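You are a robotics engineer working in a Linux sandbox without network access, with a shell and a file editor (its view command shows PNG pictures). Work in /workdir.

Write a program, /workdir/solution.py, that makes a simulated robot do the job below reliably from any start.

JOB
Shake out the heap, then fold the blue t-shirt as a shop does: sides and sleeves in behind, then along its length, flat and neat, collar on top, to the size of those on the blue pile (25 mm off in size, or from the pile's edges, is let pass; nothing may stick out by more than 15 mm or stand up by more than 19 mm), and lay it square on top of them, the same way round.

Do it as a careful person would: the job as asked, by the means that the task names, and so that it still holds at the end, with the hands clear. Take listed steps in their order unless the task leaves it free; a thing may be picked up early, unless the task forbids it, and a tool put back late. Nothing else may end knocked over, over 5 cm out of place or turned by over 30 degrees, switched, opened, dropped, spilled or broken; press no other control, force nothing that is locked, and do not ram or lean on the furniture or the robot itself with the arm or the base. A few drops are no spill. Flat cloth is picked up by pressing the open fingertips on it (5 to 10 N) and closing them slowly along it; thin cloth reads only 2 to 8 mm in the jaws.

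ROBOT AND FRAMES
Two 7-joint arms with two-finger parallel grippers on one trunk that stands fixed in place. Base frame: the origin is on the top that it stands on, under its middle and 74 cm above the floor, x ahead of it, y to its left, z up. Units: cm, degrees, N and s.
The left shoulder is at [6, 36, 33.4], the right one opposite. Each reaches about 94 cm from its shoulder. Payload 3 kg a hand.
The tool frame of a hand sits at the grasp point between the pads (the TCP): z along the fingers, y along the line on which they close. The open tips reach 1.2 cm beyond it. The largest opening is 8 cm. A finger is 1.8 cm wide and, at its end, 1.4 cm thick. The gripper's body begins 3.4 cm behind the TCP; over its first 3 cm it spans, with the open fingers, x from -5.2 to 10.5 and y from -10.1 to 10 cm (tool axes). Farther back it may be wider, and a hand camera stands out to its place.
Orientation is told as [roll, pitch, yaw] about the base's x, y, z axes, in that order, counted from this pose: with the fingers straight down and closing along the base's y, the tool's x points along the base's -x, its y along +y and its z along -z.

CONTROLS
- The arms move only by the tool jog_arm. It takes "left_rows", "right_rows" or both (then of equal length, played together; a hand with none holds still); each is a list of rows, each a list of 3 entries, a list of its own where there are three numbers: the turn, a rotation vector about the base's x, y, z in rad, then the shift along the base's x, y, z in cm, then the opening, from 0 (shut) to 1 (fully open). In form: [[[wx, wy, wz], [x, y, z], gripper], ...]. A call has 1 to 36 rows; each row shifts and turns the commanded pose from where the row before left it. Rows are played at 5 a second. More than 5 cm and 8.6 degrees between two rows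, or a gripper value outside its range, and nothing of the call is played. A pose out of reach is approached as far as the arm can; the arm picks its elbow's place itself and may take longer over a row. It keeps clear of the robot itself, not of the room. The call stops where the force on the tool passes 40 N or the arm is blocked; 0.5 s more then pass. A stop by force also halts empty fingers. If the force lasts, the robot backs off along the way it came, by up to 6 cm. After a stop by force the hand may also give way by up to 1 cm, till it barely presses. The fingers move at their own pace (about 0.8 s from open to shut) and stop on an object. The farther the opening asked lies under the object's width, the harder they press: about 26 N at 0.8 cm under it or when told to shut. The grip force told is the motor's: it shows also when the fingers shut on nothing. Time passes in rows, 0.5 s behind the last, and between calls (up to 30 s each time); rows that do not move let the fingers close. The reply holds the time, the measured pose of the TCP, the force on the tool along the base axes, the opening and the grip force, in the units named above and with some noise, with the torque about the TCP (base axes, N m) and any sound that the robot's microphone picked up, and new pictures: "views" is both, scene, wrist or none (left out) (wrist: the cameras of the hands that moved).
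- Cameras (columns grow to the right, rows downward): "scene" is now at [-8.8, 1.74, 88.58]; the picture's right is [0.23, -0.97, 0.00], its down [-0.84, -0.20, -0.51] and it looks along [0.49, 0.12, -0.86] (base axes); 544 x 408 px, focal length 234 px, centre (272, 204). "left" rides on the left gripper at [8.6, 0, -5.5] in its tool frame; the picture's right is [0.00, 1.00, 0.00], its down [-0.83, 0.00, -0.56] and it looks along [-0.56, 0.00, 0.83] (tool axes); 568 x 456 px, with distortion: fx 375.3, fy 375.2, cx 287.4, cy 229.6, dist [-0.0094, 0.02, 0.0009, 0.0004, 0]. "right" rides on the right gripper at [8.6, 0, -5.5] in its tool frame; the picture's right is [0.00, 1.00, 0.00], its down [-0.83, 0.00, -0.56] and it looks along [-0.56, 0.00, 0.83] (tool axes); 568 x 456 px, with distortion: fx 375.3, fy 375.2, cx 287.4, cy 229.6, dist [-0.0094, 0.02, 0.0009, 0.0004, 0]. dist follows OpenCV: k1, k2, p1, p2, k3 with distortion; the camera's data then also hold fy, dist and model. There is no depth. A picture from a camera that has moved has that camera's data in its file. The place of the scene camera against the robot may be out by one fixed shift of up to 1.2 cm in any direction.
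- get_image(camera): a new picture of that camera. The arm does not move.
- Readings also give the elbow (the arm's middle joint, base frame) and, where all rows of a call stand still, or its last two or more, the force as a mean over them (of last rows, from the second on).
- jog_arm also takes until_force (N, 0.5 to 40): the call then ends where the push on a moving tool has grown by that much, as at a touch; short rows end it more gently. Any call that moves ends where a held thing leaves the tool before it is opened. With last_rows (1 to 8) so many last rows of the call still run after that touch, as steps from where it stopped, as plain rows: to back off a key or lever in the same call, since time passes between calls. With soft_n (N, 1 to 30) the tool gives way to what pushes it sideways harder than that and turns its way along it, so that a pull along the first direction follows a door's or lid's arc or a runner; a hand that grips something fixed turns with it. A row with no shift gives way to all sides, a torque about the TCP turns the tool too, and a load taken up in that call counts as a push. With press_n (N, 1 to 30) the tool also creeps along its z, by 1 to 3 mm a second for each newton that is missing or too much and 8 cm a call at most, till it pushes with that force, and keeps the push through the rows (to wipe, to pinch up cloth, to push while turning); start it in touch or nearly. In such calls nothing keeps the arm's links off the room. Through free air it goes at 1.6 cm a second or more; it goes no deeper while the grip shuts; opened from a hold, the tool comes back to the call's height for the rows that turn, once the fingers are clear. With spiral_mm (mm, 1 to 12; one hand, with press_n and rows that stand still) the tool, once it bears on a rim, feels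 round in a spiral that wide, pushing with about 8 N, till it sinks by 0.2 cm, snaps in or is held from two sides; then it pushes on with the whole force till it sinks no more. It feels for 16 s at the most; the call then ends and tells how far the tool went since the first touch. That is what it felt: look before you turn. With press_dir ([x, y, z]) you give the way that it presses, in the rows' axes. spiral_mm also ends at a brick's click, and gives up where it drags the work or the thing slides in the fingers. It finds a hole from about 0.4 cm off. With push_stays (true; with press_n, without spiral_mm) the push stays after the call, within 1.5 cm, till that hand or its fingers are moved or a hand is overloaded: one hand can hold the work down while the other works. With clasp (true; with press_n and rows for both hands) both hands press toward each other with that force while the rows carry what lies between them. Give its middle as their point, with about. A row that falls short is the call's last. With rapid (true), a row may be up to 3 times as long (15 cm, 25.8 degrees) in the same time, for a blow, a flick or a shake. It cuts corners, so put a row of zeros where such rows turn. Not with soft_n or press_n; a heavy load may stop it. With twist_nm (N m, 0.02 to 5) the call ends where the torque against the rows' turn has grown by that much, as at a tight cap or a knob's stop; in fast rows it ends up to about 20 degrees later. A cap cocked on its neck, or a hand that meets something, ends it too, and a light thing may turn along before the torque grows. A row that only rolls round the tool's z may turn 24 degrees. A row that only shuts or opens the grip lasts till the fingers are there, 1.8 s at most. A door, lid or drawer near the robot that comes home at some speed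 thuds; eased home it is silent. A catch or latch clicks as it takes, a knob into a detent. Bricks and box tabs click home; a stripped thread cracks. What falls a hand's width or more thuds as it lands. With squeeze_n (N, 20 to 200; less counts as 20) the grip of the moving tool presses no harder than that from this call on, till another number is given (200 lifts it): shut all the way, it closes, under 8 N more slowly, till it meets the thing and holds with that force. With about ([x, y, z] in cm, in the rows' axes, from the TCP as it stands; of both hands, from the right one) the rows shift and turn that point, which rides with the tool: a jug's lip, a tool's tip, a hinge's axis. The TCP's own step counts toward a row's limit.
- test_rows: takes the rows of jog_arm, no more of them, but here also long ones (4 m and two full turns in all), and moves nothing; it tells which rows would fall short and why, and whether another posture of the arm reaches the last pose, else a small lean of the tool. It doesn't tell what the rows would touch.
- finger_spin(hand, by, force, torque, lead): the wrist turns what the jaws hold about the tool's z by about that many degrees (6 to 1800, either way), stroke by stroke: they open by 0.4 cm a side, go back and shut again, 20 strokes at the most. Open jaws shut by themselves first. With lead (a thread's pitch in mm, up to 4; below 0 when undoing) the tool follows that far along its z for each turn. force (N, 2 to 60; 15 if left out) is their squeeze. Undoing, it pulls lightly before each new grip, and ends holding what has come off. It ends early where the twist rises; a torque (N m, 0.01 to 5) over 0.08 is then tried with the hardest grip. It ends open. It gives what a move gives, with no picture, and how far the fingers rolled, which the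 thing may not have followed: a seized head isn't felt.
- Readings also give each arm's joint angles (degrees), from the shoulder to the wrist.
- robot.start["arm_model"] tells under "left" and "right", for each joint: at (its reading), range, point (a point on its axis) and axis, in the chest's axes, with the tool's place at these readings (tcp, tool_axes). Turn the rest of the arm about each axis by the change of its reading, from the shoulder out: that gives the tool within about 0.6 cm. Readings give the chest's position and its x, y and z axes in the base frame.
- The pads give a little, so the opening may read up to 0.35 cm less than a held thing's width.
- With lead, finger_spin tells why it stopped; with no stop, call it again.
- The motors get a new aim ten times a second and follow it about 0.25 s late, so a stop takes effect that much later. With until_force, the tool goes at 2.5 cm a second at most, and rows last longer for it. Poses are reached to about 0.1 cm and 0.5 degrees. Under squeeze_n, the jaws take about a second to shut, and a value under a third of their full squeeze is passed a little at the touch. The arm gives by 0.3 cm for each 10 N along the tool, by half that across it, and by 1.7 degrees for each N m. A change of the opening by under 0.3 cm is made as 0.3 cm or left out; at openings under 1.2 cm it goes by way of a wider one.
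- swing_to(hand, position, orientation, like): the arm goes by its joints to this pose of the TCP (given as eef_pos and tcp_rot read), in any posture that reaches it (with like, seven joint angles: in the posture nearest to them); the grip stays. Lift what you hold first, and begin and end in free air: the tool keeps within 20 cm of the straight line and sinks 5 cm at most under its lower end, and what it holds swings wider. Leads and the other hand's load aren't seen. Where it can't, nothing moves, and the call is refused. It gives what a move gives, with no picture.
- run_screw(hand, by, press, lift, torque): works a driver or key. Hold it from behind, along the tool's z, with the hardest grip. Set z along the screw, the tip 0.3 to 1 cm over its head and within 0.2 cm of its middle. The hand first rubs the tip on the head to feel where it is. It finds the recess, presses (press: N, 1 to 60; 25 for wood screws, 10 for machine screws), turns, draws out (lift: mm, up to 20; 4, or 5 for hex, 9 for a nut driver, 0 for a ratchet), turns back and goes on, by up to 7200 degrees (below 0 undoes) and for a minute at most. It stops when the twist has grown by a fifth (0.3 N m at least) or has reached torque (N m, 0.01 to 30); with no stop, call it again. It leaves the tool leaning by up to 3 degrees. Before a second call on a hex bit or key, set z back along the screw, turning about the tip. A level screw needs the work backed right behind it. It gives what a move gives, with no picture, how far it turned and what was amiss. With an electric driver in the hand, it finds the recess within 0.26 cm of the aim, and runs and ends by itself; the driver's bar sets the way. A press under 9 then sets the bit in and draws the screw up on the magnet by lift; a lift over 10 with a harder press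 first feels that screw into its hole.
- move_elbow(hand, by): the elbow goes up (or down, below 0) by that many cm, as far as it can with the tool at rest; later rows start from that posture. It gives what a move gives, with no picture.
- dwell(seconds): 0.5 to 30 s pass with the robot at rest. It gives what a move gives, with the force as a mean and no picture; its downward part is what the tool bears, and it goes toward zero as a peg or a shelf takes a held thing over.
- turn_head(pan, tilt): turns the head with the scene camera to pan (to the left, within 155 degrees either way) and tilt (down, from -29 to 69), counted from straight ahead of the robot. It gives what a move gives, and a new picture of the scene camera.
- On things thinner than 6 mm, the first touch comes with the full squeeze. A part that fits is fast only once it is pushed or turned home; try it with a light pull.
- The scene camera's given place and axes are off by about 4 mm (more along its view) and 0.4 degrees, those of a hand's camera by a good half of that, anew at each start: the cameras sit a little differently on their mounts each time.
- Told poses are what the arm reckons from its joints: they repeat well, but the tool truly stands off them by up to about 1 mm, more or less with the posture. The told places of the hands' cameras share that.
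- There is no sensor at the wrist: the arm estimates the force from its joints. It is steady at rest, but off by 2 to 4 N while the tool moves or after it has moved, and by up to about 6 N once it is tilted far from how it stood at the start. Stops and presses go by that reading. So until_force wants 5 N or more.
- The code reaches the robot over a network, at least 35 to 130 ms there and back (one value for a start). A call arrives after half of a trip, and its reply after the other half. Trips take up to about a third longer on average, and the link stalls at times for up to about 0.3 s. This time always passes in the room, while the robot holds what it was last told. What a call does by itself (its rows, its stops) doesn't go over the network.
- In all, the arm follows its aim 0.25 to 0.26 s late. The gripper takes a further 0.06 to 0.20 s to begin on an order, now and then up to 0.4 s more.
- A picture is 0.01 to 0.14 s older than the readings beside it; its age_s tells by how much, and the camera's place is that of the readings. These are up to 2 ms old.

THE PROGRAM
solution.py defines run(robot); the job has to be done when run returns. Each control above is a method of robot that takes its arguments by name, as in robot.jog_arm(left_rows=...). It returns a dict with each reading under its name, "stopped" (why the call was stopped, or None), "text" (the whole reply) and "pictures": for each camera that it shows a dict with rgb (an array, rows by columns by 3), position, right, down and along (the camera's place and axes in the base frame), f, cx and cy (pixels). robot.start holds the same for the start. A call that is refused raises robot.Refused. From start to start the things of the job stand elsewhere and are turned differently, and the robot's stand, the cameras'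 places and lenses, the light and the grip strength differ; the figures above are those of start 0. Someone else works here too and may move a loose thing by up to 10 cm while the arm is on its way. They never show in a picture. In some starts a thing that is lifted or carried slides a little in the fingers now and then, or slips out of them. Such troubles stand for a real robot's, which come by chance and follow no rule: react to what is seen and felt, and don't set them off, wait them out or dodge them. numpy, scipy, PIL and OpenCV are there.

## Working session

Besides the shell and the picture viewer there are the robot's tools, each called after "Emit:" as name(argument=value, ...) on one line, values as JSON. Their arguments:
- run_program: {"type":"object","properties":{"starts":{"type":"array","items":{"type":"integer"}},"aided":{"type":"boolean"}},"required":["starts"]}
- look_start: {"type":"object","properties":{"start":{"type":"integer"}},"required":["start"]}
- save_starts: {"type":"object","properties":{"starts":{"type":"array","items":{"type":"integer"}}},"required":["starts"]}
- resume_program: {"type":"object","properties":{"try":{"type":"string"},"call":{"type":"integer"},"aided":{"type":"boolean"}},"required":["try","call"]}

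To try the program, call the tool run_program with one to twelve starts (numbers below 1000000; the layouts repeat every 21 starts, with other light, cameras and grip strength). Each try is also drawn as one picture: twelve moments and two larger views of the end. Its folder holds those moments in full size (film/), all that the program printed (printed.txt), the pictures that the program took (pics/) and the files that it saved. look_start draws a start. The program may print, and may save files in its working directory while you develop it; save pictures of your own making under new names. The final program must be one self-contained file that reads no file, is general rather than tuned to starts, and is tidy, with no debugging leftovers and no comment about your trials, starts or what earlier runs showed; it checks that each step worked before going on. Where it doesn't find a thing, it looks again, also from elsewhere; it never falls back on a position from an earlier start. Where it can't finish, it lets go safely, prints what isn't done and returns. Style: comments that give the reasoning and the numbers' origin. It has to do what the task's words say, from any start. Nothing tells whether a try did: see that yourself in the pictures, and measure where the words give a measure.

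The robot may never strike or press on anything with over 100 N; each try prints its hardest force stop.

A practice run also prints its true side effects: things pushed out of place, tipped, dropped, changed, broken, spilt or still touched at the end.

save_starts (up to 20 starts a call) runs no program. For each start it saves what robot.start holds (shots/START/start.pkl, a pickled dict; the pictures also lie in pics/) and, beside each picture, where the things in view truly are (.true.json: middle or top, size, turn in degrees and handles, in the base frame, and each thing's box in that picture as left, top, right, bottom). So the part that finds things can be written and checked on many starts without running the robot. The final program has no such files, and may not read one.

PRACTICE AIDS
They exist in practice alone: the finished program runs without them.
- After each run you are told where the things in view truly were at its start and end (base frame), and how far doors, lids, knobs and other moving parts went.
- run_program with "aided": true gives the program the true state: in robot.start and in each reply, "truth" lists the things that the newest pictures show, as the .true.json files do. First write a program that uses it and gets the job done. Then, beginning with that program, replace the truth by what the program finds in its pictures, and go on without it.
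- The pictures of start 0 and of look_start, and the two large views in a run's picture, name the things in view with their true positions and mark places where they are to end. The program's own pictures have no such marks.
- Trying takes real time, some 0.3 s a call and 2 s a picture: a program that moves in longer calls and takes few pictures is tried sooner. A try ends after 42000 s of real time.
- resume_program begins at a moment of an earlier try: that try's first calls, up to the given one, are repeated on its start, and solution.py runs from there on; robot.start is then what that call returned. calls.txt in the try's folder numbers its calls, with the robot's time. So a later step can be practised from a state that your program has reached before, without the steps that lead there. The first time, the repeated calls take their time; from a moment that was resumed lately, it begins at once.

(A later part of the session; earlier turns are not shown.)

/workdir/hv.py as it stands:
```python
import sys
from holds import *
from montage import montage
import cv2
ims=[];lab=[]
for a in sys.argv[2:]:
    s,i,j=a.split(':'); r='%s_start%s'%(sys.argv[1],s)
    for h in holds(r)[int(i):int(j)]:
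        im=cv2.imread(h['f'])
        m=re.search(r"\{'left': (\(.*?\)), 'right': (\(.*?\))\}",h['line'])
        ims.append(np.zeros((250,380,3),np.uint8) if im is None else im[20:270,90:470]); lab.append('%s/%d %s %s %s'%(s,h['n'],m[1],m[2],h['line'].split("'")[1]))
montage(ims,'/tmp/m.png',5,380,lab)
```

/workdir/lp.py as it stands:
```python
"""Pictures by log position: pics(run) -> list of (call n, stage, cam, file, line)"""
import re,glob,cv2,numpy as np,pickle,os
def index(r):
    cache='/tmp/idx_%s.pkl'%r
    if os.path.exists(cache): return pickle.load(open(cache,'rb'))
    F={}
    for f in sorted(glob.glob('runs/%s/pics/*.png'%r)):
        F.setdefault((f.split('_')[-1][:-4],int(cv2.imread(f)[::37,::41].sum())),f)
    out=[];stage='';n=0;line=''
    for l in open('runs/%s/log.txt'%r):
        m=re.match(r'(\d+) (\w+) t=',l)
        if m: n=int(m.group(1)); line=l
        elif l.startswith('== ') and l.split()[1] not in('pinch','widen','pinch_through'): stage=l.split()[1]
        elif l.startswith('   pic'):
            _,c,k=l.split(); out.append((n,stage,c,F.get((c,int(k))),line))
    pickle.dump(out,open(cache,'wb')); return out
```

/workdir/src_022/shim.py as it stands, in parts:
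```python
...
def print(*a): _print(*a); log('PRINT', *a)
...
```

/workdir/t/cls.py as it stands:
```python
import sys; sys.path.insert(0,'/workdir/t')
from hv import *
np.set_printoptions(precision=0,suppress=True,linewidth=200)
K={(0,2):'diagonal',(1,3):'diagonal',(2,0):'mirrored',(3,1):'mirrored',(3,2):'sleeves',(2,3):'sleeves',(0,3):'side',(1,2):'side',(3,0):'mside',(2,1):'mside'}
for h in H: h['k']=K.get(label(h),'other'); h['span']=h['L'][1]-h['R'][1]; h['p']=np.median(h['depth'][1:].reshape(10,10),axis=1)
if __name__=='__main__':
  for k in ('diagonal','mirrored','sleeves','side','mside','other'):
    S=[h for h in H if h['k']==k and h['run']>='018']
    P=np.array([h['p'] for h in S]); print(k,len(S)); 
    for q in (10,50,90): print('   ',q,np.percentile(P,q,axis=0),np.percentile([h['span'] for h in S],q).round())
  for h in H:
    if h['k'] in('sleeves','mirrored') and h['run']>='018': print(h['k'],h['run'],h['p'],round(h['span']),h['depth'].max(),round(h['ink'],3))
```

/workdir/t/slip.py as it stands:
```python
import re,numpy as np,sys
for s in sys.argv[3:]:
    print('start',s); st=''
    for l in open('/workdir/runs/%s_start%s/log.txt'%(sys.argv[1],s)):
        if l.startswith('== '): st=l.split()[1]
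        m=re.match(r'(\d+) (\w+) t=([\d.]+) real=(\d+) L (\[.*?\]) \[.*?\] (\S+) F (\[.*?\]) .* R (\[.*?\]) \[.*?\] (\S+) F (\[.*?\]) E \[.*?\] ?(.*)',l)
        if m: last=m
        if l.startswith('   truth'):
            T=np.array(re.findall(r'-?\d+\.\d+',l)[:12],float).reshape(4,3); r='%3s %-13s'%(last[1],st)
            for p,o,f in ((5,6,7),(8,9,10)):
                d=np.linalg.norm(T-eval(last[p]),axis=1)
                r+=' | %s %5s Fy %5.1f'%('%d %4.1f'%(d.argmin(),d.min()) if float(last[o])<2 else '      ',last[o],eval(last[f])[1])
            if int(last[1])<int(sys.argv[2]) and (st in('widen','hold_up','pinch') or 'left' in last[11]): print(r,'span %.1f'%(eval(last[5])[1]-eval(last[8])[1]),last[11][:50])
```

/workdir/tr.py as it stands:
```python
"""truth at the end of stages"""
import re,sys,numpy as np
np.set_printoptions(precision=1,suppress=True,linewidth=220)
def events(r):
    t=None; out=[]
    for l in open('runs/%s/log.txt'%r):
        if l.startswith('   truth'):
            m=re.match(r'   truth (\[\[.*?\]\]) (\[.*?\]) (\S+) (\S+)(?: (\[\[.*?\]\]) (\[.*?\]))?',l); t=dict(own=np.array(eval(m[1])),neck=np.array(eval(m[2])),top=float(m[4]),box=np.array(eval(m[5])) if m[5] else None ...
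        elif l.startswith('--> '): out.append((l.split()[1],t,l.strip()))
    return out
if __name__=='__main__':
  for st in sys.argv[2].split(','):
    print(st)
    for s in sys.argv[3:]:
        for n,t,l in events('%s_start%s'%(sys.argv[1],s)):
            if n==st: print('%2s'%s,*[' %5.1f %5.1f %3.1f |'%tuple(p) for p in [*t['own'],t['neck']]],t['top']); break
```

```bash
cd /workdir; for s in 22 29 31 23 25 37 30; do echo "start $s"; grep -E "^(--> hold_up|PRINT|== change|== take_low)" runs/022_start$s/log.txt | cut -c1-150 | sed 's/np.float64//'; done; cat st.py hs.py | head -120
```

```text
start 22
== take_lowest right
--> hold_up ('other', (31.0)) {'left': (0, 1.3), 'right': (2, 1.9)}
== change_corner right (-1, -0.6) 31.0
--> hold_up ('other', (48.5)) {'left': (0, 1.3), 'right': (1, 6.8)}
== change_corner left (-1, 0.6) 48.5
--> hold_up ('other', (41.0)) {'left': (2, 27.9), 'right': (1, 6.9)}
== change_corner right (-1, -0.6) 41.0
--> hold_up ('other', (29.0)) {'left': (2, 27.6), 'right': (0, 4.6)}
== change_corner left (-1, 0.6) 29.0
--> hold_up ('other', (51.0)) {'left': (3, 3.7), 'right': (0, 4.5)}
== change_corner right (-1, -0.6) 51.0
--> hold_up ('other', (45.0)) {'left': (3, 3.9), 'right': (2, 8.3)}
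== change_corner left (-1, 0.6) 45.0
--> hold_up ('other', (39.5)) {'left': (0, 1.7), 'right': (2, 8.5)}
== change_corner right (-1, -0.6) 39.5
--> hold_up ('other', (43.0)) {'left': (0, 1.8), 'right': (3, 16.8)}
== change_corner left (-1, 0.6) 43.0
--> hold_up ('other', (44.0)) {'left': (0, 1.9), 'right': (3, 16.8)}
== change_corner right (-1, -0.6) 44.0
PRINT CAP
start 29
== take_lowest right
--> hold_up ('diagonal', (42.0)) {'left': (0, 3.4), 'right': (2, 1.9)}
== change_corner left (1, 0.35) 42.0
--> hold_up ('other', (51.5)) {'left': (3, 1.6), 'right': (2, 2.0)}
== change_corner right (-1, -0.6) 51.5
--> hold_up ('mirrored', (44.5)) {'left': (3, 1.6), 'right': (1, 1.3)}
== change_corner right (-1, -0.6) 44.5
--> hold_up ('sleeves', (44.0)) {'left': (3, 1.6), 'right': (2, 1.4)}
== change_corner left (-1, 1) 44.0
--> hold_up ('other', (36.0)) {'left': (0, 1.6), 'right': (2, 1.5)}
== change_corner right (-1, -0.6) 36.0
--> hold_up ('other', (35.5)) {'left': (0, 1.6), 'right': (1, 19.1)}
== change_corner left (-1, 0.6) 35.5
--> hold_up ('other', (36.5)) {'left': (0, 2.5), 'right': (1, 20.8)}
== change_corner right (-1, -0.6) 36.5
--> hold_up ('other', (28.0)) {'left': (0, 2.7), 'right': (2, 4.9)}
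== change_corner left (-1, 0.6) 28.0
--> hold_up ('other', (39.0)) {'left': (1, 3.7), 'right': (2, 4.7)}
== change_corner right (-1, -0.6) 39.0
PRINT CAP
start 31
== take_lowest right
--> hold_up ('diagonal', (44.5)) {'left': (0, 3.3), 'right': (2, 1.4)}
== change_corner left (1, 0.35) 44.5
--> hold_up ('other', (51.0)) {'left': (3, 2.3), 'right': (2, 1.4)}
== change_corner right (-1, -0.6) 51.0
--> hold_up ('mirrored', (44.0)) {'left': (3, 2.3), 'right': (1, 1.6)}
== change_corner right (-1, -0.6) 44.0
--> hold_up ('sleeves', (43.0)) {'left': (3, 2.4), 'right': (2, 3.6)}
== change_corner left (-1, 1) 43.0
--> hold_up ('other', (34.5)) {'left': (0, 1.5), 'right': (2, 3.6)}
== change_corner right (-1, -0.6) 34.5
--> hold_up ('other', (36.0)) {'left': (0, 1.4), 'right': (1, 6.0)}
== change_corner left (-1, 0.6) 36.0
--> hold_up ('other', (34.0)) {'left': (0, 1.6), 'right': (1, 6.1)}
== change_corner right (-1, -0.6) 34.0
--> hold_up ('other', (25.0)) {'left': (0, 1.6), 'right': (2, 7.7)}
== change_corner left (-1, 0.6) 25.0
PRINT CAP
start 23
== take_lowest right
--> hold_up ('diagonal', (41.5)) {'left': (0, 2.1), 'right': (2, 2.2)}
== change_corner left (1, 0.35) 41.5
--> hold_up ('sleeves', (45.5)) {'left': (3, 0.3), 'right': (2, 2.1)}
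== change_corner left (-1, 1) 45.5
--> hold_up ('diagonal', (39.5)) {'left': (0, 3.7), 'right': (2, 2.2)}
== change_corner right (1, 0.35) 39.5
--> hold_up ('side, front', (43.0)) {'left': (0, 3.7), 'right': (3, 1.8)}
PRINT flare 2.5
PRINT flare 3.25
PRINT flare 2.5
PRINT FLAW a corner sticks out at the side
PRINT FLAW the shirt did not fold cleanly along its length
PRINT FLAW the shirt did not fold cleanly along its length
PRINT FLAW the shirt sticks out over the pile
PRINT A push went wrong: stopped in row 16 (left hand): the force on the tool passed its limit at 40 N (the readings are from after the stop); the com
PRINT The shirt lies folded on the pile.
start 25
== take_lowest right
--> hold_up ('diagonal', (42.0)) {'left': (0, 3.5), 'right': (2, 2.3)}
== change_corner left (1, 0.35) 42.0
--> hold_up ('diagonal', (47.5)) {'left': (3, 1.6), 'right': (2, 2.2)}
== change_corner left (1, 0.35) 47.5
--> hold_up ('other', (46.5)) {'left': (0, 4.5), 'right': (2, 2.2)}
== change_corner right (-1, -0.6) 46.5
--> hold_up ('side, front', (43.0)) {'left': (0, 4.6), 'right': (3, 1.6)}
PRINT flare 3.25
PRINT flare 3.25
PRINT flare 3.25
PRINT FLAW a corner sticks out at the side
PRINT A push went wrong: stopped in row 27 (left hand): the force on the tool passed its limit at 40 N (the readings are from after the stop); the com
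PRINT The shirt lies folded on the pile.
start 37
== take_lowest right
--> hold_up ('diagonal', (42.5)) {'left': (0, 2.6), 'right': (2, 2.7)}
== change_corner left (1, 0.35) 42.5
--> hold_up ('diagonal', (50.0)) {'left': (3, 1.6), 'right': (2, 2.7)}
== change_corner left (1, 0.35) 50.0
--> hold_up ('other', (47.0)) {'left': (0, 4.3), 'right': (2, 2.6)}
== change_corner right (-1, -0.6) 47.0
--> hold_up ('side, front', (40.0)) {'left': (0, 4.3), 'right': (3, 3.5)}
PRINT flare 3.75
PRINT flare 4.75
PRINT flare 4.75
PRINT FLAW a corner sticks out at the side
PRINT FLAW the shirt did not fold cleanly along its length
PRINT FLAW the shirt did not fold cleanly along its length
PRINT FLAW the shirt sticks out over the pile
PRINT FLAW the shirt is not square on the pile
PRINT The shirt lies folded on the pile.
start 30
== take_lowest right
--> hold_up ('sleeves', (49.5)) {'left': (3, 1.0), 'right': (2, 1.8)}
== change_corner left (-1, 1) 49.5
--> hold_up ('diagonal', (43.5)) {'left': (0, 3.0), 'right': (2, 1.9)}
== change_corner right (1, 0.35) 43.5
--> hold_up ('side, front', (46.5)) {'left': (0, 3.1), 'right': (3, 1.7)}
PRINT flare 1.0
PRINT FLAW the shirt did not fold cleanly along its length
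PRINT FLAW the shirt did not fold cleanly along its length
PRINT FLAW the shirt sticks out over the pile
PRINT The shirt lies folded on the pile.
"""stages of a run as top views: st.py RUN starts..."""
import sys,re,cv2,numpy as np
from lp import index
from util import top,load
def campos(f): return np.array(load(f)['position'])
def stage_pics(r):
    I=[x for x in index(r) if x[2]=='left' and x[3]]
    def first(st,k=0):
        L=[x for x in I if x[1]==st]; return L[k][3] if L else None
    pk=[x for x in I if x[1]=='see_packet']
    return dict(lay=first('fold_line'),strip=first('see_strip'),packet=pk[0][3] if pk else None,stack=first('check_stack'),end=I[-1][3] if first('return_pile') or first('check_stack') else None)
if __name__=='__main__':
  rows=[]
  for s in sys.argv[2:]:
    r='%s_start%s'%(sys.argv[1],s); P=stage_pics(r); row=[]
    for k,xr,yr,z in (('lay',(15,65),(-42,30),.3),('strip',(15,65),(-45,32),1),('packet',(15,65),(-42,6),2),('stack',(17,67),(-3,47),6),('end',None,None,6)):
        if k=='end':
            c=campos(P[k]) if P[k] else [35,60]; xr,yr=(8,58),(c[1]-30,c[1]+16)
        w=len(np.arange(yr[1],yr[0],-.2)); im=top(load(P[k]),xr,yr,.2,z)[:250] if P[k] else np.zeros((250,w,3),np.uint8)
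        row.append(im[:,:{'end':230}.get(k,999)])
    im=np.hstack(row); cv2.putText(im,s,(25,240),0,0.8,(0,0,0),2); rows.append(im)
  cv2.imwrite('/tmp/m.png',np.vstack(rows))
"""height maps from the stereo pairs: hs.py RUN which starts..."""
import sys,re,numpy as np,cv2
from lp import index
from util import *
from stereo import heights
def pairs(r,which):
    I={x[0]:x[3] for x in index(r) if x[2]=='left'}
    N=[int(l.split()[2]) for l in open('runs/%s/log.txt'%r) if l.startswith('STEREO '+which)]
    return [load(I[n]) for n in N[-2:]] if len(N)>=2 else None
if __name__=='__main__':
  rows=[]
  for s in sys.argv[3:]:
    P=pairs('%s_start%s'%(sys.argv[1],s),sys.argv[2])
    if not P: continue
    c=(np.array(P[0]['position'])+P[1]['position'])/2
    z0=0 if sys.argv[2] in('strip','packet') else 4.7
    xr,yr=(c[0]-21,c[0]+24),(c[1]-26,c[1]+18)
    if sys.argv[2]=='strip': xr,yr=(22,60),(-42,30)
    zs=np.arange(z0-1,z0+6.5,0.1); H,C,inf=heights(*P,xr,yr,zs)
    im=cv2.applyColorMap(np.clip((H-z0)/5*255,0,255).astype(np.uint8),cv2.COLORMAP_TURBO); im[C<0.3]=0
    for i in range(15,H.shape[0],22):
        for j in range(10,H.shape[1]-10,28):
            if C[i,j]>0.3: cv2.putText(im,'%d'%round((H[i,j]-z0)*10),(j-8,i+4),0,0.33,(255,255,255),1)
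    t=np.clip(top(P[1],xr,yr,0.15,z0+2)*1.3,0,255).astype(np.uint8); cv2.putText(t,s,(25,280),0,0.8,(0,0,0),2)
    rows.append(np.hstack([t,im]))
  n=2 if sys.argv[2]!='strip' else 1
  while len(rows)%n: rows.append(rows[0]*0)
  cv2.imwrite('/tmp/m.png',np.vstack([np.hstack(rows[i:i+n]) for i in range(0,len(rows),n)]))
```

```bash
cd /workdir; python3 hs.py 022 end 23 25 26 28 30 32 36 37 39
```

```text
(no output)
```

View /tmp/m.png

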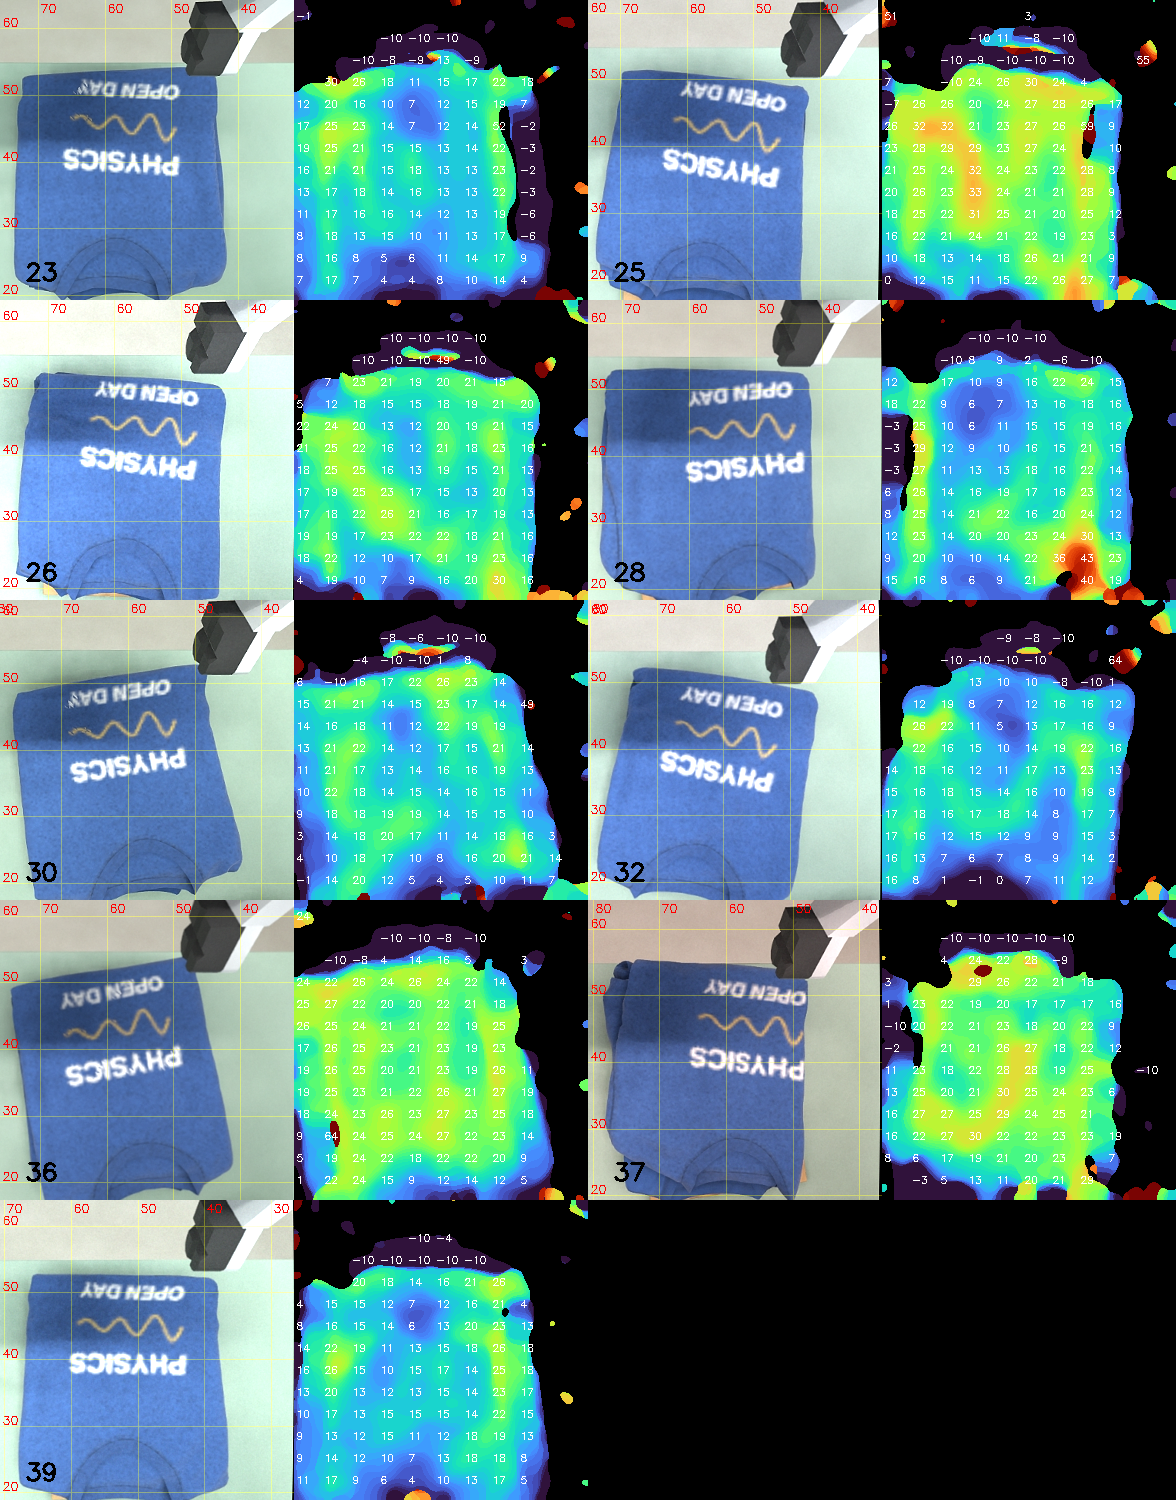

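```bash
cd /workdir; python3 t/allholds.py; cd t; python3 hv.py "h['run'].startswith('022') and h['run'][-2:] in ('22','29','31','25','37') and h['n']<66" >/dev/null; python3 - <<'E'
from cls import *
np.set_printoptions(precision=0)
for h in H:
    if h['run']>='022' and h['n']<50:
        d=h['depth']; lo=d.max(); e=d[d>0.7*lo]; l,m,r=(np.median(t) for t in np.array_split(e,3))
        print(h['run'],h['n'],h['k'],h['line'][13:24],h['p'],round(h['span']),lo,len(e),l-r,round(h['ink'],3))
E
```

```text
337
022_start22 16 diagonal 'other', np [ 2. 12. 18. 24. 30. 26. 19. 12.  6.  3.] 66 31.0 31 0.25 0.026
022_start22 24 other 'other', np [ 8. 20. 30. 37. 43. 45. 47. 48. 47. 43.] 46 48.5 70 -3.0 0.0
022_start22 32 other 'other', np [25. 37. 41. 39. 34. 36. 36. 38. 38.  6.] 55 41.0 83 2.5 0.003
022_start22 41 other 'other', np [ 5. 13. 18. 23. 26. 26. 20. 27. 20.  5.] 63 29.0 50 -2.0 0.0
022_start22 49 mside 'other', np [12. 26. 36. 41. 45. 48. 50. 50. 46. 30.] 46 51.0 66 -7.25 0.0
022_start23 16 diagonal 'diagonal', [ 2.  8. 16. 42. 42. 42. 40. 38. 33. 28.] 70 41.5 61 4.75 0.0
022_start23 24 sleeves 'sleeves',  [ 5.  9. 46. 47. 46. 46. 44. 44. 41.  4.] 62 47.0 67 2.5 0.03
022_start23 33 diagonal 'diagonal', [ 1.  7. 16. 39. 40. 40. 38. 36. 30. 28.] 70 39.5 62 6.75 0.0
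022_start23 41 side 'side, fron [32. 42. 42. 44. 44. 44. 42. 49. 68. 43.] 50 69.5 11 0.25 0.043
022_start25 16 diagonal 'diagonal', [ 4. 12. 24. 42. 42. 42. 40. 39. 32. 30.] 67 42.0 70 9.0 0.0
022_start25 24 sleeves 'diagonal', [ 6. 31. 47. 48. 47. 46. 46. 44. 40.  4.] 60 47.5 71 3.75 0.029
022_start25 32 diagonal 'other', np [ 8. 15. 23. 44. 44. 39. 28. 13.  5.  3.] 64 46.5 32 5.25 0.0
022_start25 43 side 'side, fron [40. 42. 42. 44. 44. 48. 56. 62. 51. 46.] 55 63.0 53 -0.25 0.041
022_start26 16 diagonal 'diagonal', [ 1.  8. 17. 43. 42. 42. 40. 38. 33. 27.] 70 43.5 58 5.25 0.0
022_start26 24 sleeves 'sleeves',  [ 6.  9. 48. 48. 48. 48. 46. 45. 44.  5.] 62 48.0 69 3.5 0.03
022_start26 33 diagonal 'diagonal', [ 3.  9. 16. 40. 42. 42. 40. 37. 33. 28.] 71 41.5 62 6.75 0.0
022_start26 41 side 'side, fron [28. 42. 44. 45. 45. 44. 44. 48. 70. 50.] 51 71.0 20 13.75 0.044
022_start28 16 diagonal 'diagonal', [ 2. 10. 19. 44. 42. 42. 40. 36. 29. 26.] 70 44.0 54 7.0 0.0
022_start28 24 sleeves 'sleeves',  [ 6.  8. 48. 48. 48. 46. 46. 46. 46.  3.] 63 48.0 72 2.0 0.032
022_start28 33 diagonal 'diagonal', [ 4. 10. 19. 40. 40. 40. 37. 36. 28. 18.] 68 40.0 60 4.75 0.0
022_start28 41 side 'side, fron [32. 42. 42. 44. 46. 46. 47. 52. 64. 50.] 48 65.5 47 -3.5 0.03
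022_start29 16 diagonal 'diagonal', [ 2.  8. 18. 42. 41. 41. 40. 38. 32. 29.] 70 42.0 66 8.75 0.0
022_start29 24 sleeves 'other', np [13. 21. 44. 45. 46. 46. 46. 46. 44. 40.] 55 47.0 83 2.0 0.0
022_start29 33 mirrored 'mirrored', [19. 30. 38. 41. 43. 44. 44. 20. 12.  2.] 71 44.5 53 -6.75 0.0
022_start29 42 sleeves 'sleeves',  [ 6. 43. 44. 44. 44. 44. 44. 45. 29.  3.] 66 46.5 71 -1.0 0.0
022_start30 16 sleeves 'sleeves',  [ 6.  9. 49. 50. 50. 50. 48. 48. 48.  4.] 66 50.5 72 2.0 0.04
022_start30 24 diagonal 'diagonal', [ 5. 14. 21. 44. 43. 42. 40. 37. 30. 18.] 71 43.5 55 6.75 0.0
022_start30 32 side 'side, fron [43. 45. 46. 47. 48. 48. 48. 63. 67. 40.] 54 70.0 17 -15.0 0.041
022_start31 16 diagonal 'diagonal', [ 1.  9. 18. 44. 43. 42. 40. 37. 32. 26.] 68 44.5 56 6.75 0.0
022_start31 24 sleeves 'other', np [ 4.  8. 32. 50. 50. 49. 48. 48. 47. 47.] 55 51.0 74 3.0 0.04
022_start31 32 mirrored 'mirrored', [ 7. 26. 34. 39. 41. 42. 44. 23. 15.  6.] 71 44.0 51 -6.5 0.0
022_start31 40 sleeves 'sleeves',  [ 2.  6. 43. 43. 43. 43. 43. 43. 44.  3.] 67 45.0 68 0.0 0.0
022_start32 16 diagonal 'diagonal', [ 2.  8. 17. 43. 44. 43. 42. 40. 36. 30.] 70 43.5 68 10.0 0.0
022_start32 24 sleeves 'sleeves',  [ 4.  6. 48. 48. 48. 48. 46. 45. 44.  6.] 63 48.0 70 2.5 0.028
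022_start32 33 diagonal 'diagonal', [ 1.  8. 16. 40. 42. 42. 40. 38. 33. 30.] 71 42.0 65 9.0 0.0
022_start32 41 side 'side, fron [13. 42. 45. 46. 46. 46. 47. 57. 62. 60.] 53 63.0 76 -16.0 0.03
022_start36 16 diagonal 'diagonal', [ 2. 10. 18. 43. 42. 42. 41. 38. 33. 30.] 71 43.5 63 7.0 0.0
022_start36 24 sleeves 'sleeves',  [ 5.  9. 50. 50. 50. 50. 50. 48. 50.  6.] 64 51.0 72 2.0 0.036
022_start36 33 diagonal 'diagonal', [ 2.  9. 17. 41. 42. 42. 41. 39. 32. 29.] 71 42.5 59 5.0 0.0
022_start36 41 side 'side, fron [17. 44. 45. 46. 46. 44. 44. 67. 69. 50.] 54 71.0 21 15.5 0.031
022_start37 16 diagonal 'diagonal', [ 2.  8. 17. 42. 41. 42. 41. 38. 32. 28.] 71 42.5 61 4.5 0.0
022_start37 24 sleeves 'diagonal', [ 6. 10. 50. 49. 48. 47. 46. 44. 44.  5.] 62 50.0 71 4.5 0.027
022_start37 33 diagonal 'other', np [ 7. 14. 21. 44. 45. 41. 34. 26.  8.  4.] 65 47.0 36 8.5 0.0
022_start37 41 side 'side, fron [39. 40. 40. 41. 43. 44. 48. 62. 54. 42.] 55 63.0 38 -6.75 0.043
022_start39 16 sleeves 'sleeves',  [ 6.  8. 50. 50. 49. 50. 48. 48. 48.  4.] 67 51.5 72 1.5 0.034
022_start39 24 diagonal 'diagonal', [ 5. 13. 21. 44. 43. 42. 40. 36. 30. 18.] 71 45.0 54 6.5 0.0
022_start39 32 side 'side, fron [35. 46. 46. 47. 47. 47. 47. 50. 71. 40.] 53 71.5 15 -1.0 0.041Traceback (most recent call last):
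  File "/workdir/t/hv.py", line 25, in <module>
    show([h for h in H if eval(sys.argv[1])])
    ~~~~^^^^^^^^^^^^^^^^^^^^^^^^^^^^^^^^^^^^^
  File "/workdir/t/hv.py", line 20, in show
    ims=[rect(h) for h in S]; ims+=[ims[0]*0]*(-len(ims)%n)
         ~~~~^^^
  File "/workdir/t/hv.py", line 10, in rect
    c=load(h['f']); L,R=np.array(h['L']),np.array(h['R'])
  File "/workdir/util.py", line 24, in load
    c=json.load(open(p[:-4]+'.json')); c['rgb']=cv2.imread(p)[...,::-1].copy(); return c
                ~~~~^^^^^^^^^^^^^^^^
FileNotFoundError: [Errno 2] No such file or directory: 'runs/022_start22/pics/017_scene.json'
```

View /tmp/m.png

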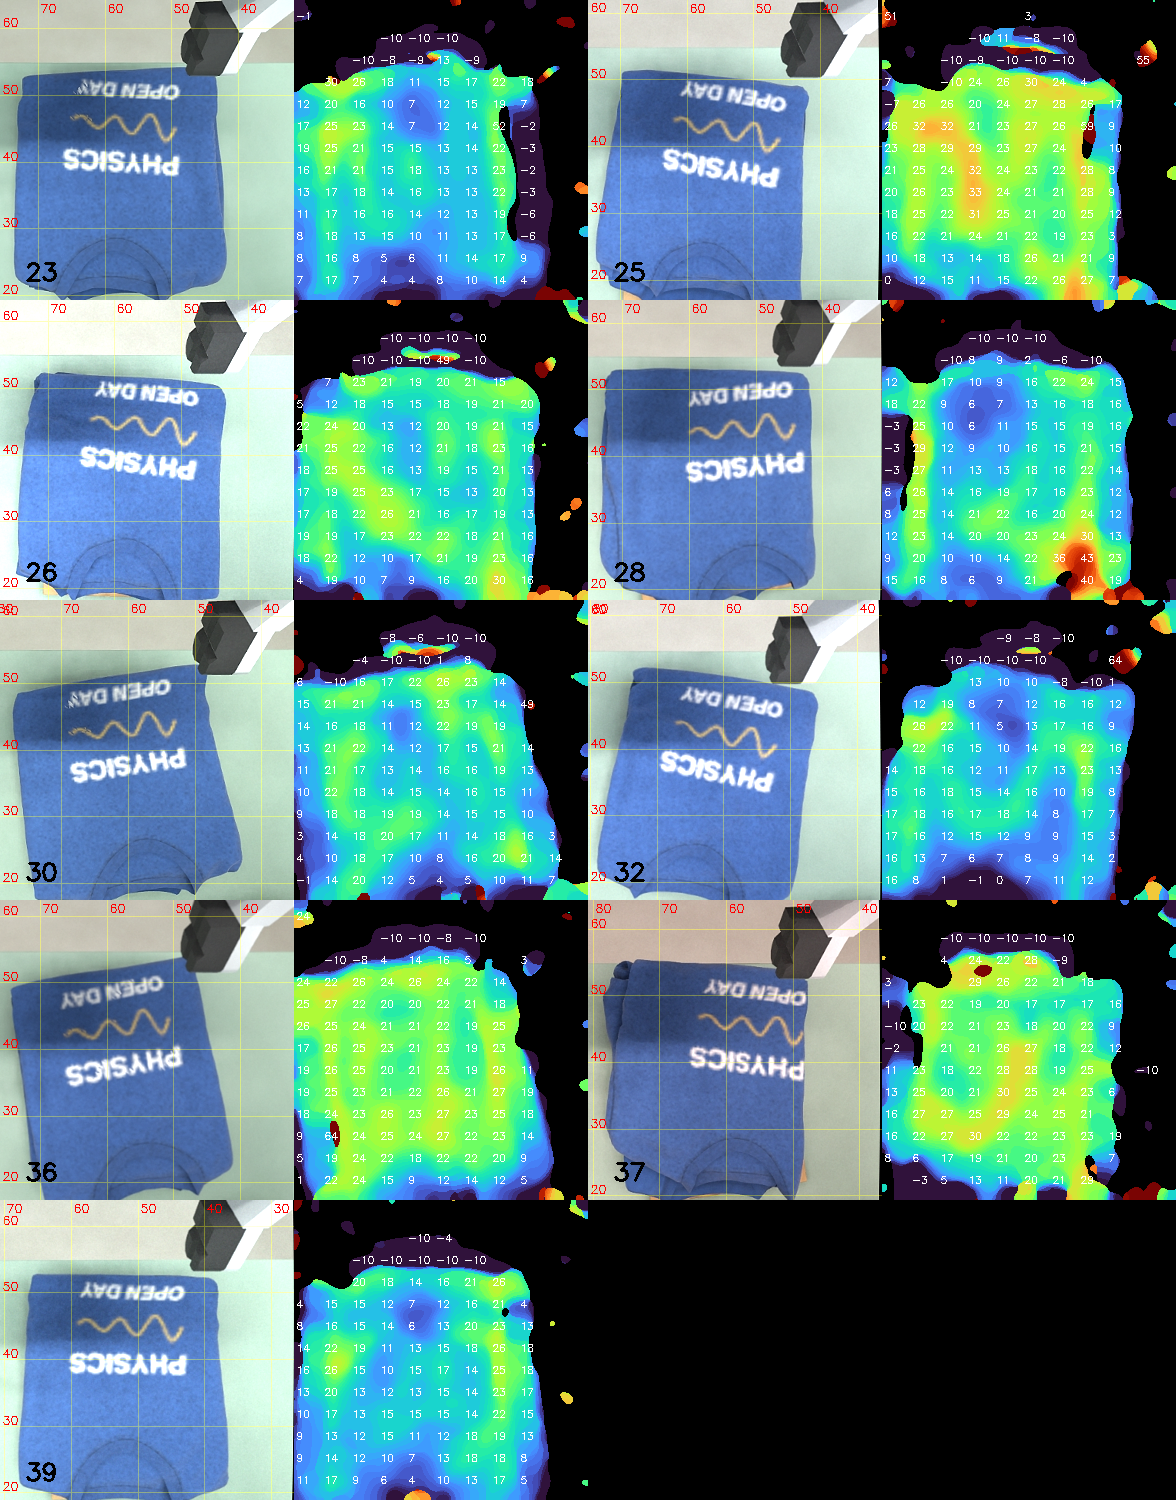

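```bash
cd /workdir; python3 t/hv.py "h['run'].startswith('022') and h['run'][-2:] in ('22','29','31','25','37')" >/dev/null; python3 t/slip.py 022 34 22 29 31 25 | grep -v "^ *[0-9]* pinch"
```

```text
start 22
 13 hold_up       | 0  1.3  0.65 Fy  -1.2 | 2  1.9  0.83 Fy   1.2 span 49.4 
 14 widen         | 0  1.3  0.65 Fy  -5.4 | 2  1.9  0.83 Fy   4.8 span 68.9 stopped in row 22 (left hand): the force on the to
 15 widen         | 0  1.3  0.65 Fy  -0.2 | 2  1.9  0.83 Fy  -0.3 span 66.2 
 16 widen         | 0  1.3  0.65 Fy  -2.4 | 2  1.9  0.83 Fy   1.4 span 66.1 
 21 hold_up       | 0  1.3  0.65 Fy   0.0 | 1  6.9  0.68 Fy  -0.7 span 41.0 
 22 widen         | 0  1.2  0.65 Fy  -5.9 | 1  6.8  0.68 Fy   5.3 span 48.3 stopped in row 10 (right hand): the force on the t
 23 widen         | 0  1.3  0.65 Fy  -2.5 | 1  6.7  0.68 Fy   3.5 span 46.5 
 24 widen         | 0  1.3  0.65 Fy  -3.4 | 1  6.8  0.68 Fy   2.3 span 46.5 
 29 hold_up       | 2 27.4  0.43 Fy  -0.3 | 1  7.1  0.65 Fy  -0.3 span 42.0 
 30 widen         | 2 27.5  0.43 Fy  -2.7 | 1  6.5  0.58 Fy   5.3 span 61.6 stopped in row 23 (left hand): the force on the to
 31 widen         | 2 27.9  0.43 Fy   0.8 | 1  6.8  0.58 Fy   0.9 span 54.9 
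 32 widen         | 2 27.9  0.43 Fy  -2.1 | 1  6.9  0.58 Fy  -0.7 span 54.9 
start 29
 13 hold_up       | 0  3.4  0.48 Fy  -1.5 | 2  2.0  0.84 Fy  -0.9 span 50.0 
 14 widen         | 0  3.5  0.48 Fy  -7.3 | 2  1.9  0.84 Fy   4.6 span 73.0 stopped in row 25 (left hand): the force on the to
 15 widen         | 0  3.4  0.48 Fy  -4.0 | 2  2.0  0.84 Fy  -0.4 span 70.4 
 16 widen         | 0  3.4  0.48 Fy  -4.0 | 2  1.9  0.84 Fy   1.8 span 70.4 
 21 hold_up       | 3  1.6  0.48 Fy   0.2 | 2  1.9  0.84 Fy  -2.8 span 46.0 
 22 widen         | 3  1.6  0.48 Fy  -3.2 | 2  2.0  0.84 Fy   0.7 span 61.8 stopped in row 19 (right hand): the force on the t
 23 widen         | 3  1.6  0.48 Fy   0.0 | 2  1.9  0.84 Fy  -2.8 span 54.7 
 24 widen         | 3  1.6  0.48 Fy   0.4 | 2  2.0  0.84 Fy   1.0 span 54.7 
 30 hold_up       | 3  1.7  0.48 Fy  -0.3 | 1  1.3  0.44 Fy  -0.6 span 50.0 
 31 widen         | 3  1.6  0.48 Fy  -3.0 | 1  1.4  0.44 Fy   3.6 span 74.0 
 32 widen         | 3  1.6  0.48 Fy  -0.2 | 1  1.3  0.44 Fy  -2.2 span 71.0 
 33 widen         | 3  1.6  0.48 Fy  -2.2 | 1  1.3  0.44 Fy  -1.5 span 71.1 
start 31
 13 hold_up       | 0  3.3  0.43 Fy   0.0 | 2  1.4  0.84 Fy  -1.5 span 50.2 
 14 widen         | 0  3.3  0.43 Fy  -3.7 | 2  1.4  0.84 Fy   3.7 span 70.7 stopped in row 23 (left hand): the force on the to
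 15 widen         | 0  3.3  0.43 Fy  -1.5 | 2  1.4  0.84 Fy   1.4 span 67.8 
 16 widen         | 0  3.3  0.43 Fy  -1.5 | 2  1.4  0.84 Fy   0.4 span 67.8 
 21 hold_up       | 3  2.3  0.62 Fy   1.3 | 2  1.3  0.81 Fy  -0.7 span 45.8 
 22 widen         | 3  2.3  0.62 Fy  -3.1 | 2  1.3  0.81 Fy   2.7 span 61.3 stopped in row 18 (left hand): the force on the to
 23 widen         | 3  2.3  0.62 Fy  -0.8 | 2  1.4  0.81 Fy  -0.7 span 54.6 
 24 widen         | 3  2.3  0.62 Fy  -1.1 | 2  1.4  0.81 Fy  -1.0 span 54.6 
 29 hold_up       | 3  2.3  0.62 Fy  -1.3 | 1  1.5  0.43 Fy   0.9 span 50.1 
 30 widen         | 3  2.3  0.62 Fy  -3.7 | 1  1.6  0.43 Fy   0.9 span 74.0 
 31 widen         | 3  2.3  0.62 Fy  -0.5 | 1  1.5   0.4 Fy  -0.1 span 71.2 
 32 widen         | 3  2.3  0.62 Fy   0.2 | 1  1.6  0.43 Fy  -1.1 span 71.1 
start 25
 13 hold_up       | 0  3.5   0.5 Fy  -0.1 | 2  2.3  0.84 Fy  -0.8 span 48.9 
 14 widen         | 0  3.5   0.5 Fy  -6.5 | 2  2.3  0.84 Fy   4.2 span 69.8 stopped in row 24 (right hand): the force on the t
 15 widen         | 0  3.4   0.5 Fy  -2.6 | 2  2.3  0.84 Fy   0.4 span 67.1 
 16 widen         | 0  3.5   0.5 Fy  -3.0 | 2  2.3  0.84 Fy   2.0 span 67.1 
 21 hold_up       | 3  1.6  0.62 Fy   0.5 | 2  2.2  0.84 Fy  -0.6 span 46.0 
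 22 widen         | 3  1.6  0.62 Fy  -5.4 | 2  2.2  0.84 Fy   3.9 span 63.3 stopped in row 20 (left hand): the force on the to
 23 widen         | 3  1.6  0.62 Fy  -2.4 | 2  2.1  0.84 Fy  -0.7 span 60.6 
 24 widen         | 3  1.6  0.62 Fy  -0.3 | 2  2.2  0.84 Fy   0.1 span 60.4 
 29 hold_up       | 0  4.6  0.43 Fy   0.6 | 2  2.2  0.84 Fy  -2.0 span 48.7 
 30 widen         | 0  4.6  0.43 Fy  -3.9 | 2  2.2  0.84 Fy   3.6 span 66.7 stopped in row 21 (right hand): the force on the t
 31 widen         | 0  4.5  0.43 Fy  -1.8 | 2  2.2  0.84 Fy   1.2 span 64.0 
 32 widen         | 0  4.5  0.43 Fy  -2.9 | 2  2.2  0.84 Fy   1.1 span 63.9 
```

View /tmp/m.png

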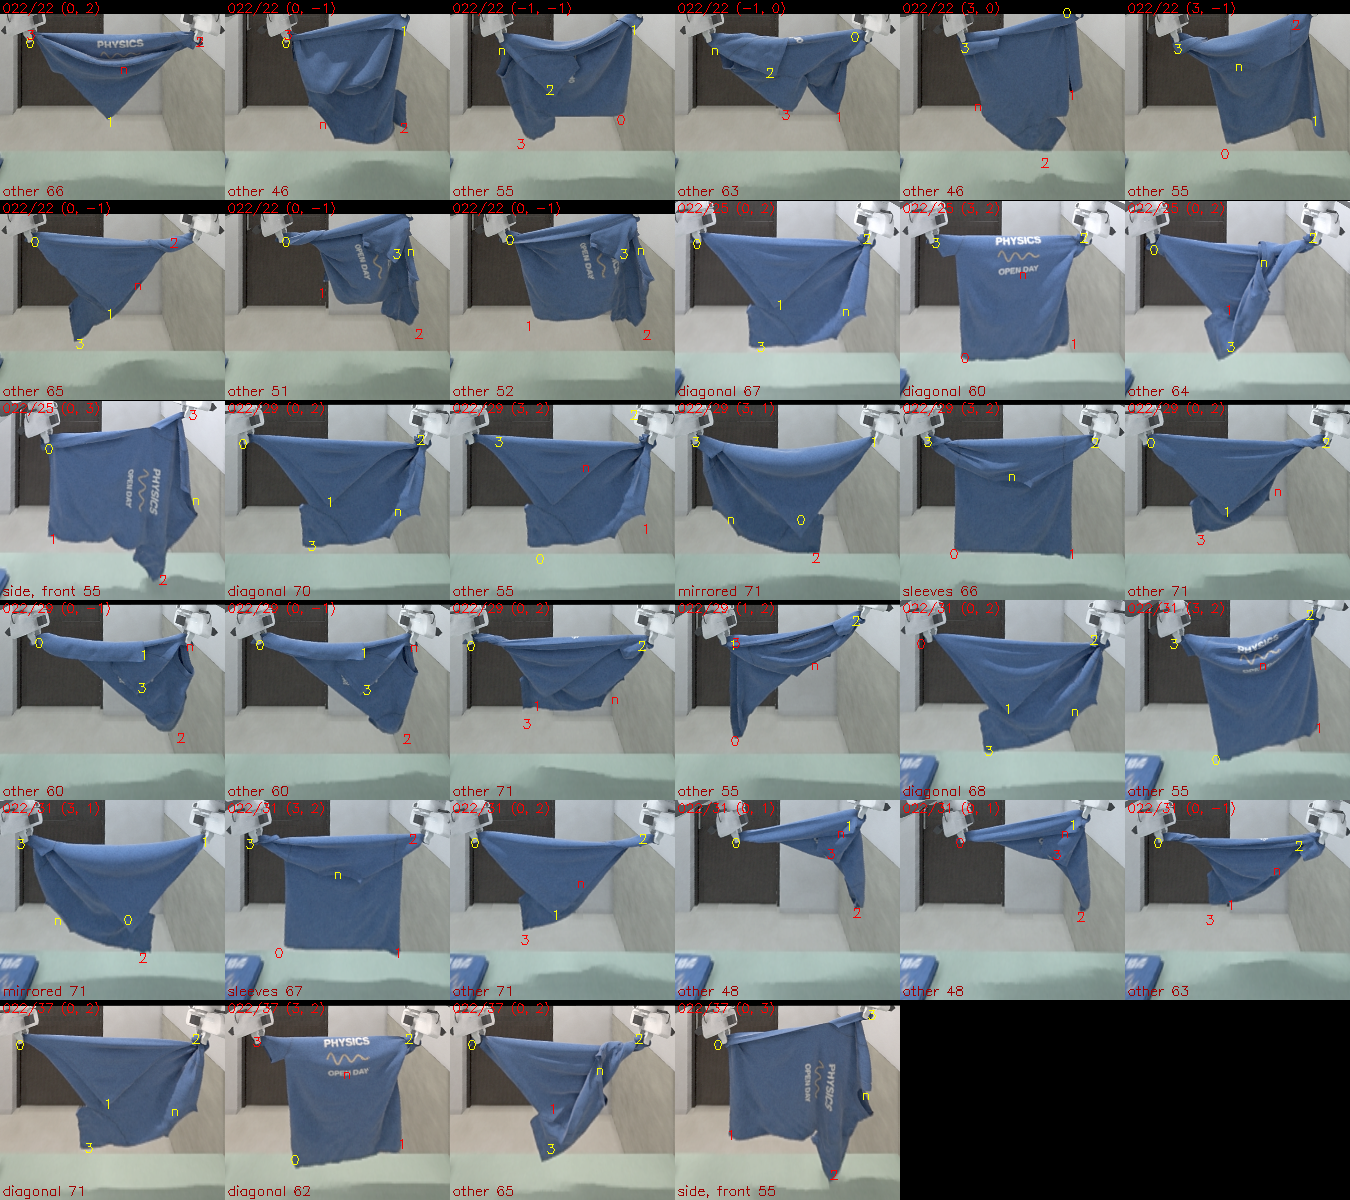

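```bash
cd /workdir; python3 st.py 022 23 25 26 28 30; python3 tr.py 022 fold_line,see_strip 23 25 26 28 30 32 36 37 39
```

```text
fold_line
23   54.0  24.4 0.2 |   31.4  16.9 0.1 |   10.3 -18.9 0.1 |   59.2 -27.6 -0.6 |   23.8 -29.8 1.0 | 7.1
25   48.9  24.8 1.2 |   30.4  24.5 0.1 |   27.3 -19.1 0.1 |   60.0 -29.1 -3.9 |   26.9 -30.7 4.1 | 5.8
26   53.9  25.5 0.2 |   32.8  18.3 0.1 |   11.5 -21.8 0.1 |   58.4 -23.1 -2.2 |   25.6 -31.2 0.7 | 7.6
28   52.4  23.8 0.2 |   29.6  16.6 0.2 |   18.3 -19.0 0.1 |   58.0 -28.5 -2.8 |   27.2 -29.7 0.9 | 6.5
30   51.9  16.7 0.2 |   27.4  20.9 0.2 |   11.6 -15.9 0.8 |   58.4 -32.9 -1.5 |   24.7 -26.6 1.9 | 8.7
32   53.2  25.6 0.2 |   29.3  17.7 0.2 |   17.3 -17.6 0.1 |   58.8 -25.9 -2.2 |   24.6 -30.5 0.7 | 6.8
36   55.2  24.9 0.4 |   27.5  18.2 0.2 |   14.4 -21.0 0.1 |   59.5 -27.0 -2.3 |   27.9 -28.7 0.2 | 7.5
37   52.1  28.2 1.5 |   33.4  22.8 0.1 |   18.7 -17.0 0.1 |   59.4 -25.1 -7.0 |   28.7 -30.6 1.6 | 6.3
39   52.0  15.6 0.2 |   27.8  19.6 1.3 |   10.1 -16.8 0.1 |   57.7 -33.0 -1.6 |   24.5 -29.2 1.0 | 7.8
see_strip
23   41.5  24.8 0.2 |   25.3  26.3 0.2 |   45.9 -23.3 0.1 |   33.4 -28.8 0.9 |   39.4 -39.0 0.2 | 2.8
25   39.4  25.6 0.2 |   22.8  26.9 0.3 |   45.2 -23.8 0.1 |   32.6 -30.4 0.6 |   41.8 -37.9 0.2 | 2.6
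26   40.9  26.0 0.2 |   29.7  27.4 0.1 |   45.3 -21.8 0.1 |   34.0 -26.7 1.2 |   40.9 -38.2 0.2 | 2.7
28   43.7  26.3 1.2 |   27.2  23.8 0.2 |   39.4 -27.1 0.1 |   31.4 -26.0 1.0 |   45.6 -34.5 0.6 | 4.3
30   44.3  25.1 0.2 |   32.0  25.9 0.2 |   43.9 -24.9 0.4 |   34.4 -29.2 1.0 |   40.2 -38.9 0.2 | 3.3
32   42.7  24.2 0.2 |   32.5  25.3 0.2 |   45.4 -23.0 0.2 |   35.3 -28.3 0.9 |   39.2 -39.7 0.2 | 2.4
36   43.2  26.6 0.2 |   31.8  25.1 0.2 |   46.1 -25.5 0.1 |   33.6 -26.7 1.2 |   40.5 -39.7 0.2 | 2.3
37   39.1  28.0 0.2 |   22.9  26.2 1.1 |   42.0 -26.5 0.1 |   29.7 -27.0 0.7 |   45.9 -37.2 1.2 | 3.0
39   41.2  25.6 0.2 |   31.5  26.4 0.2 |   46.9 -24.7 0.1 |   33.8 -27.6 1.2 |   41.7 -38.1 0.2 | 2.6
```

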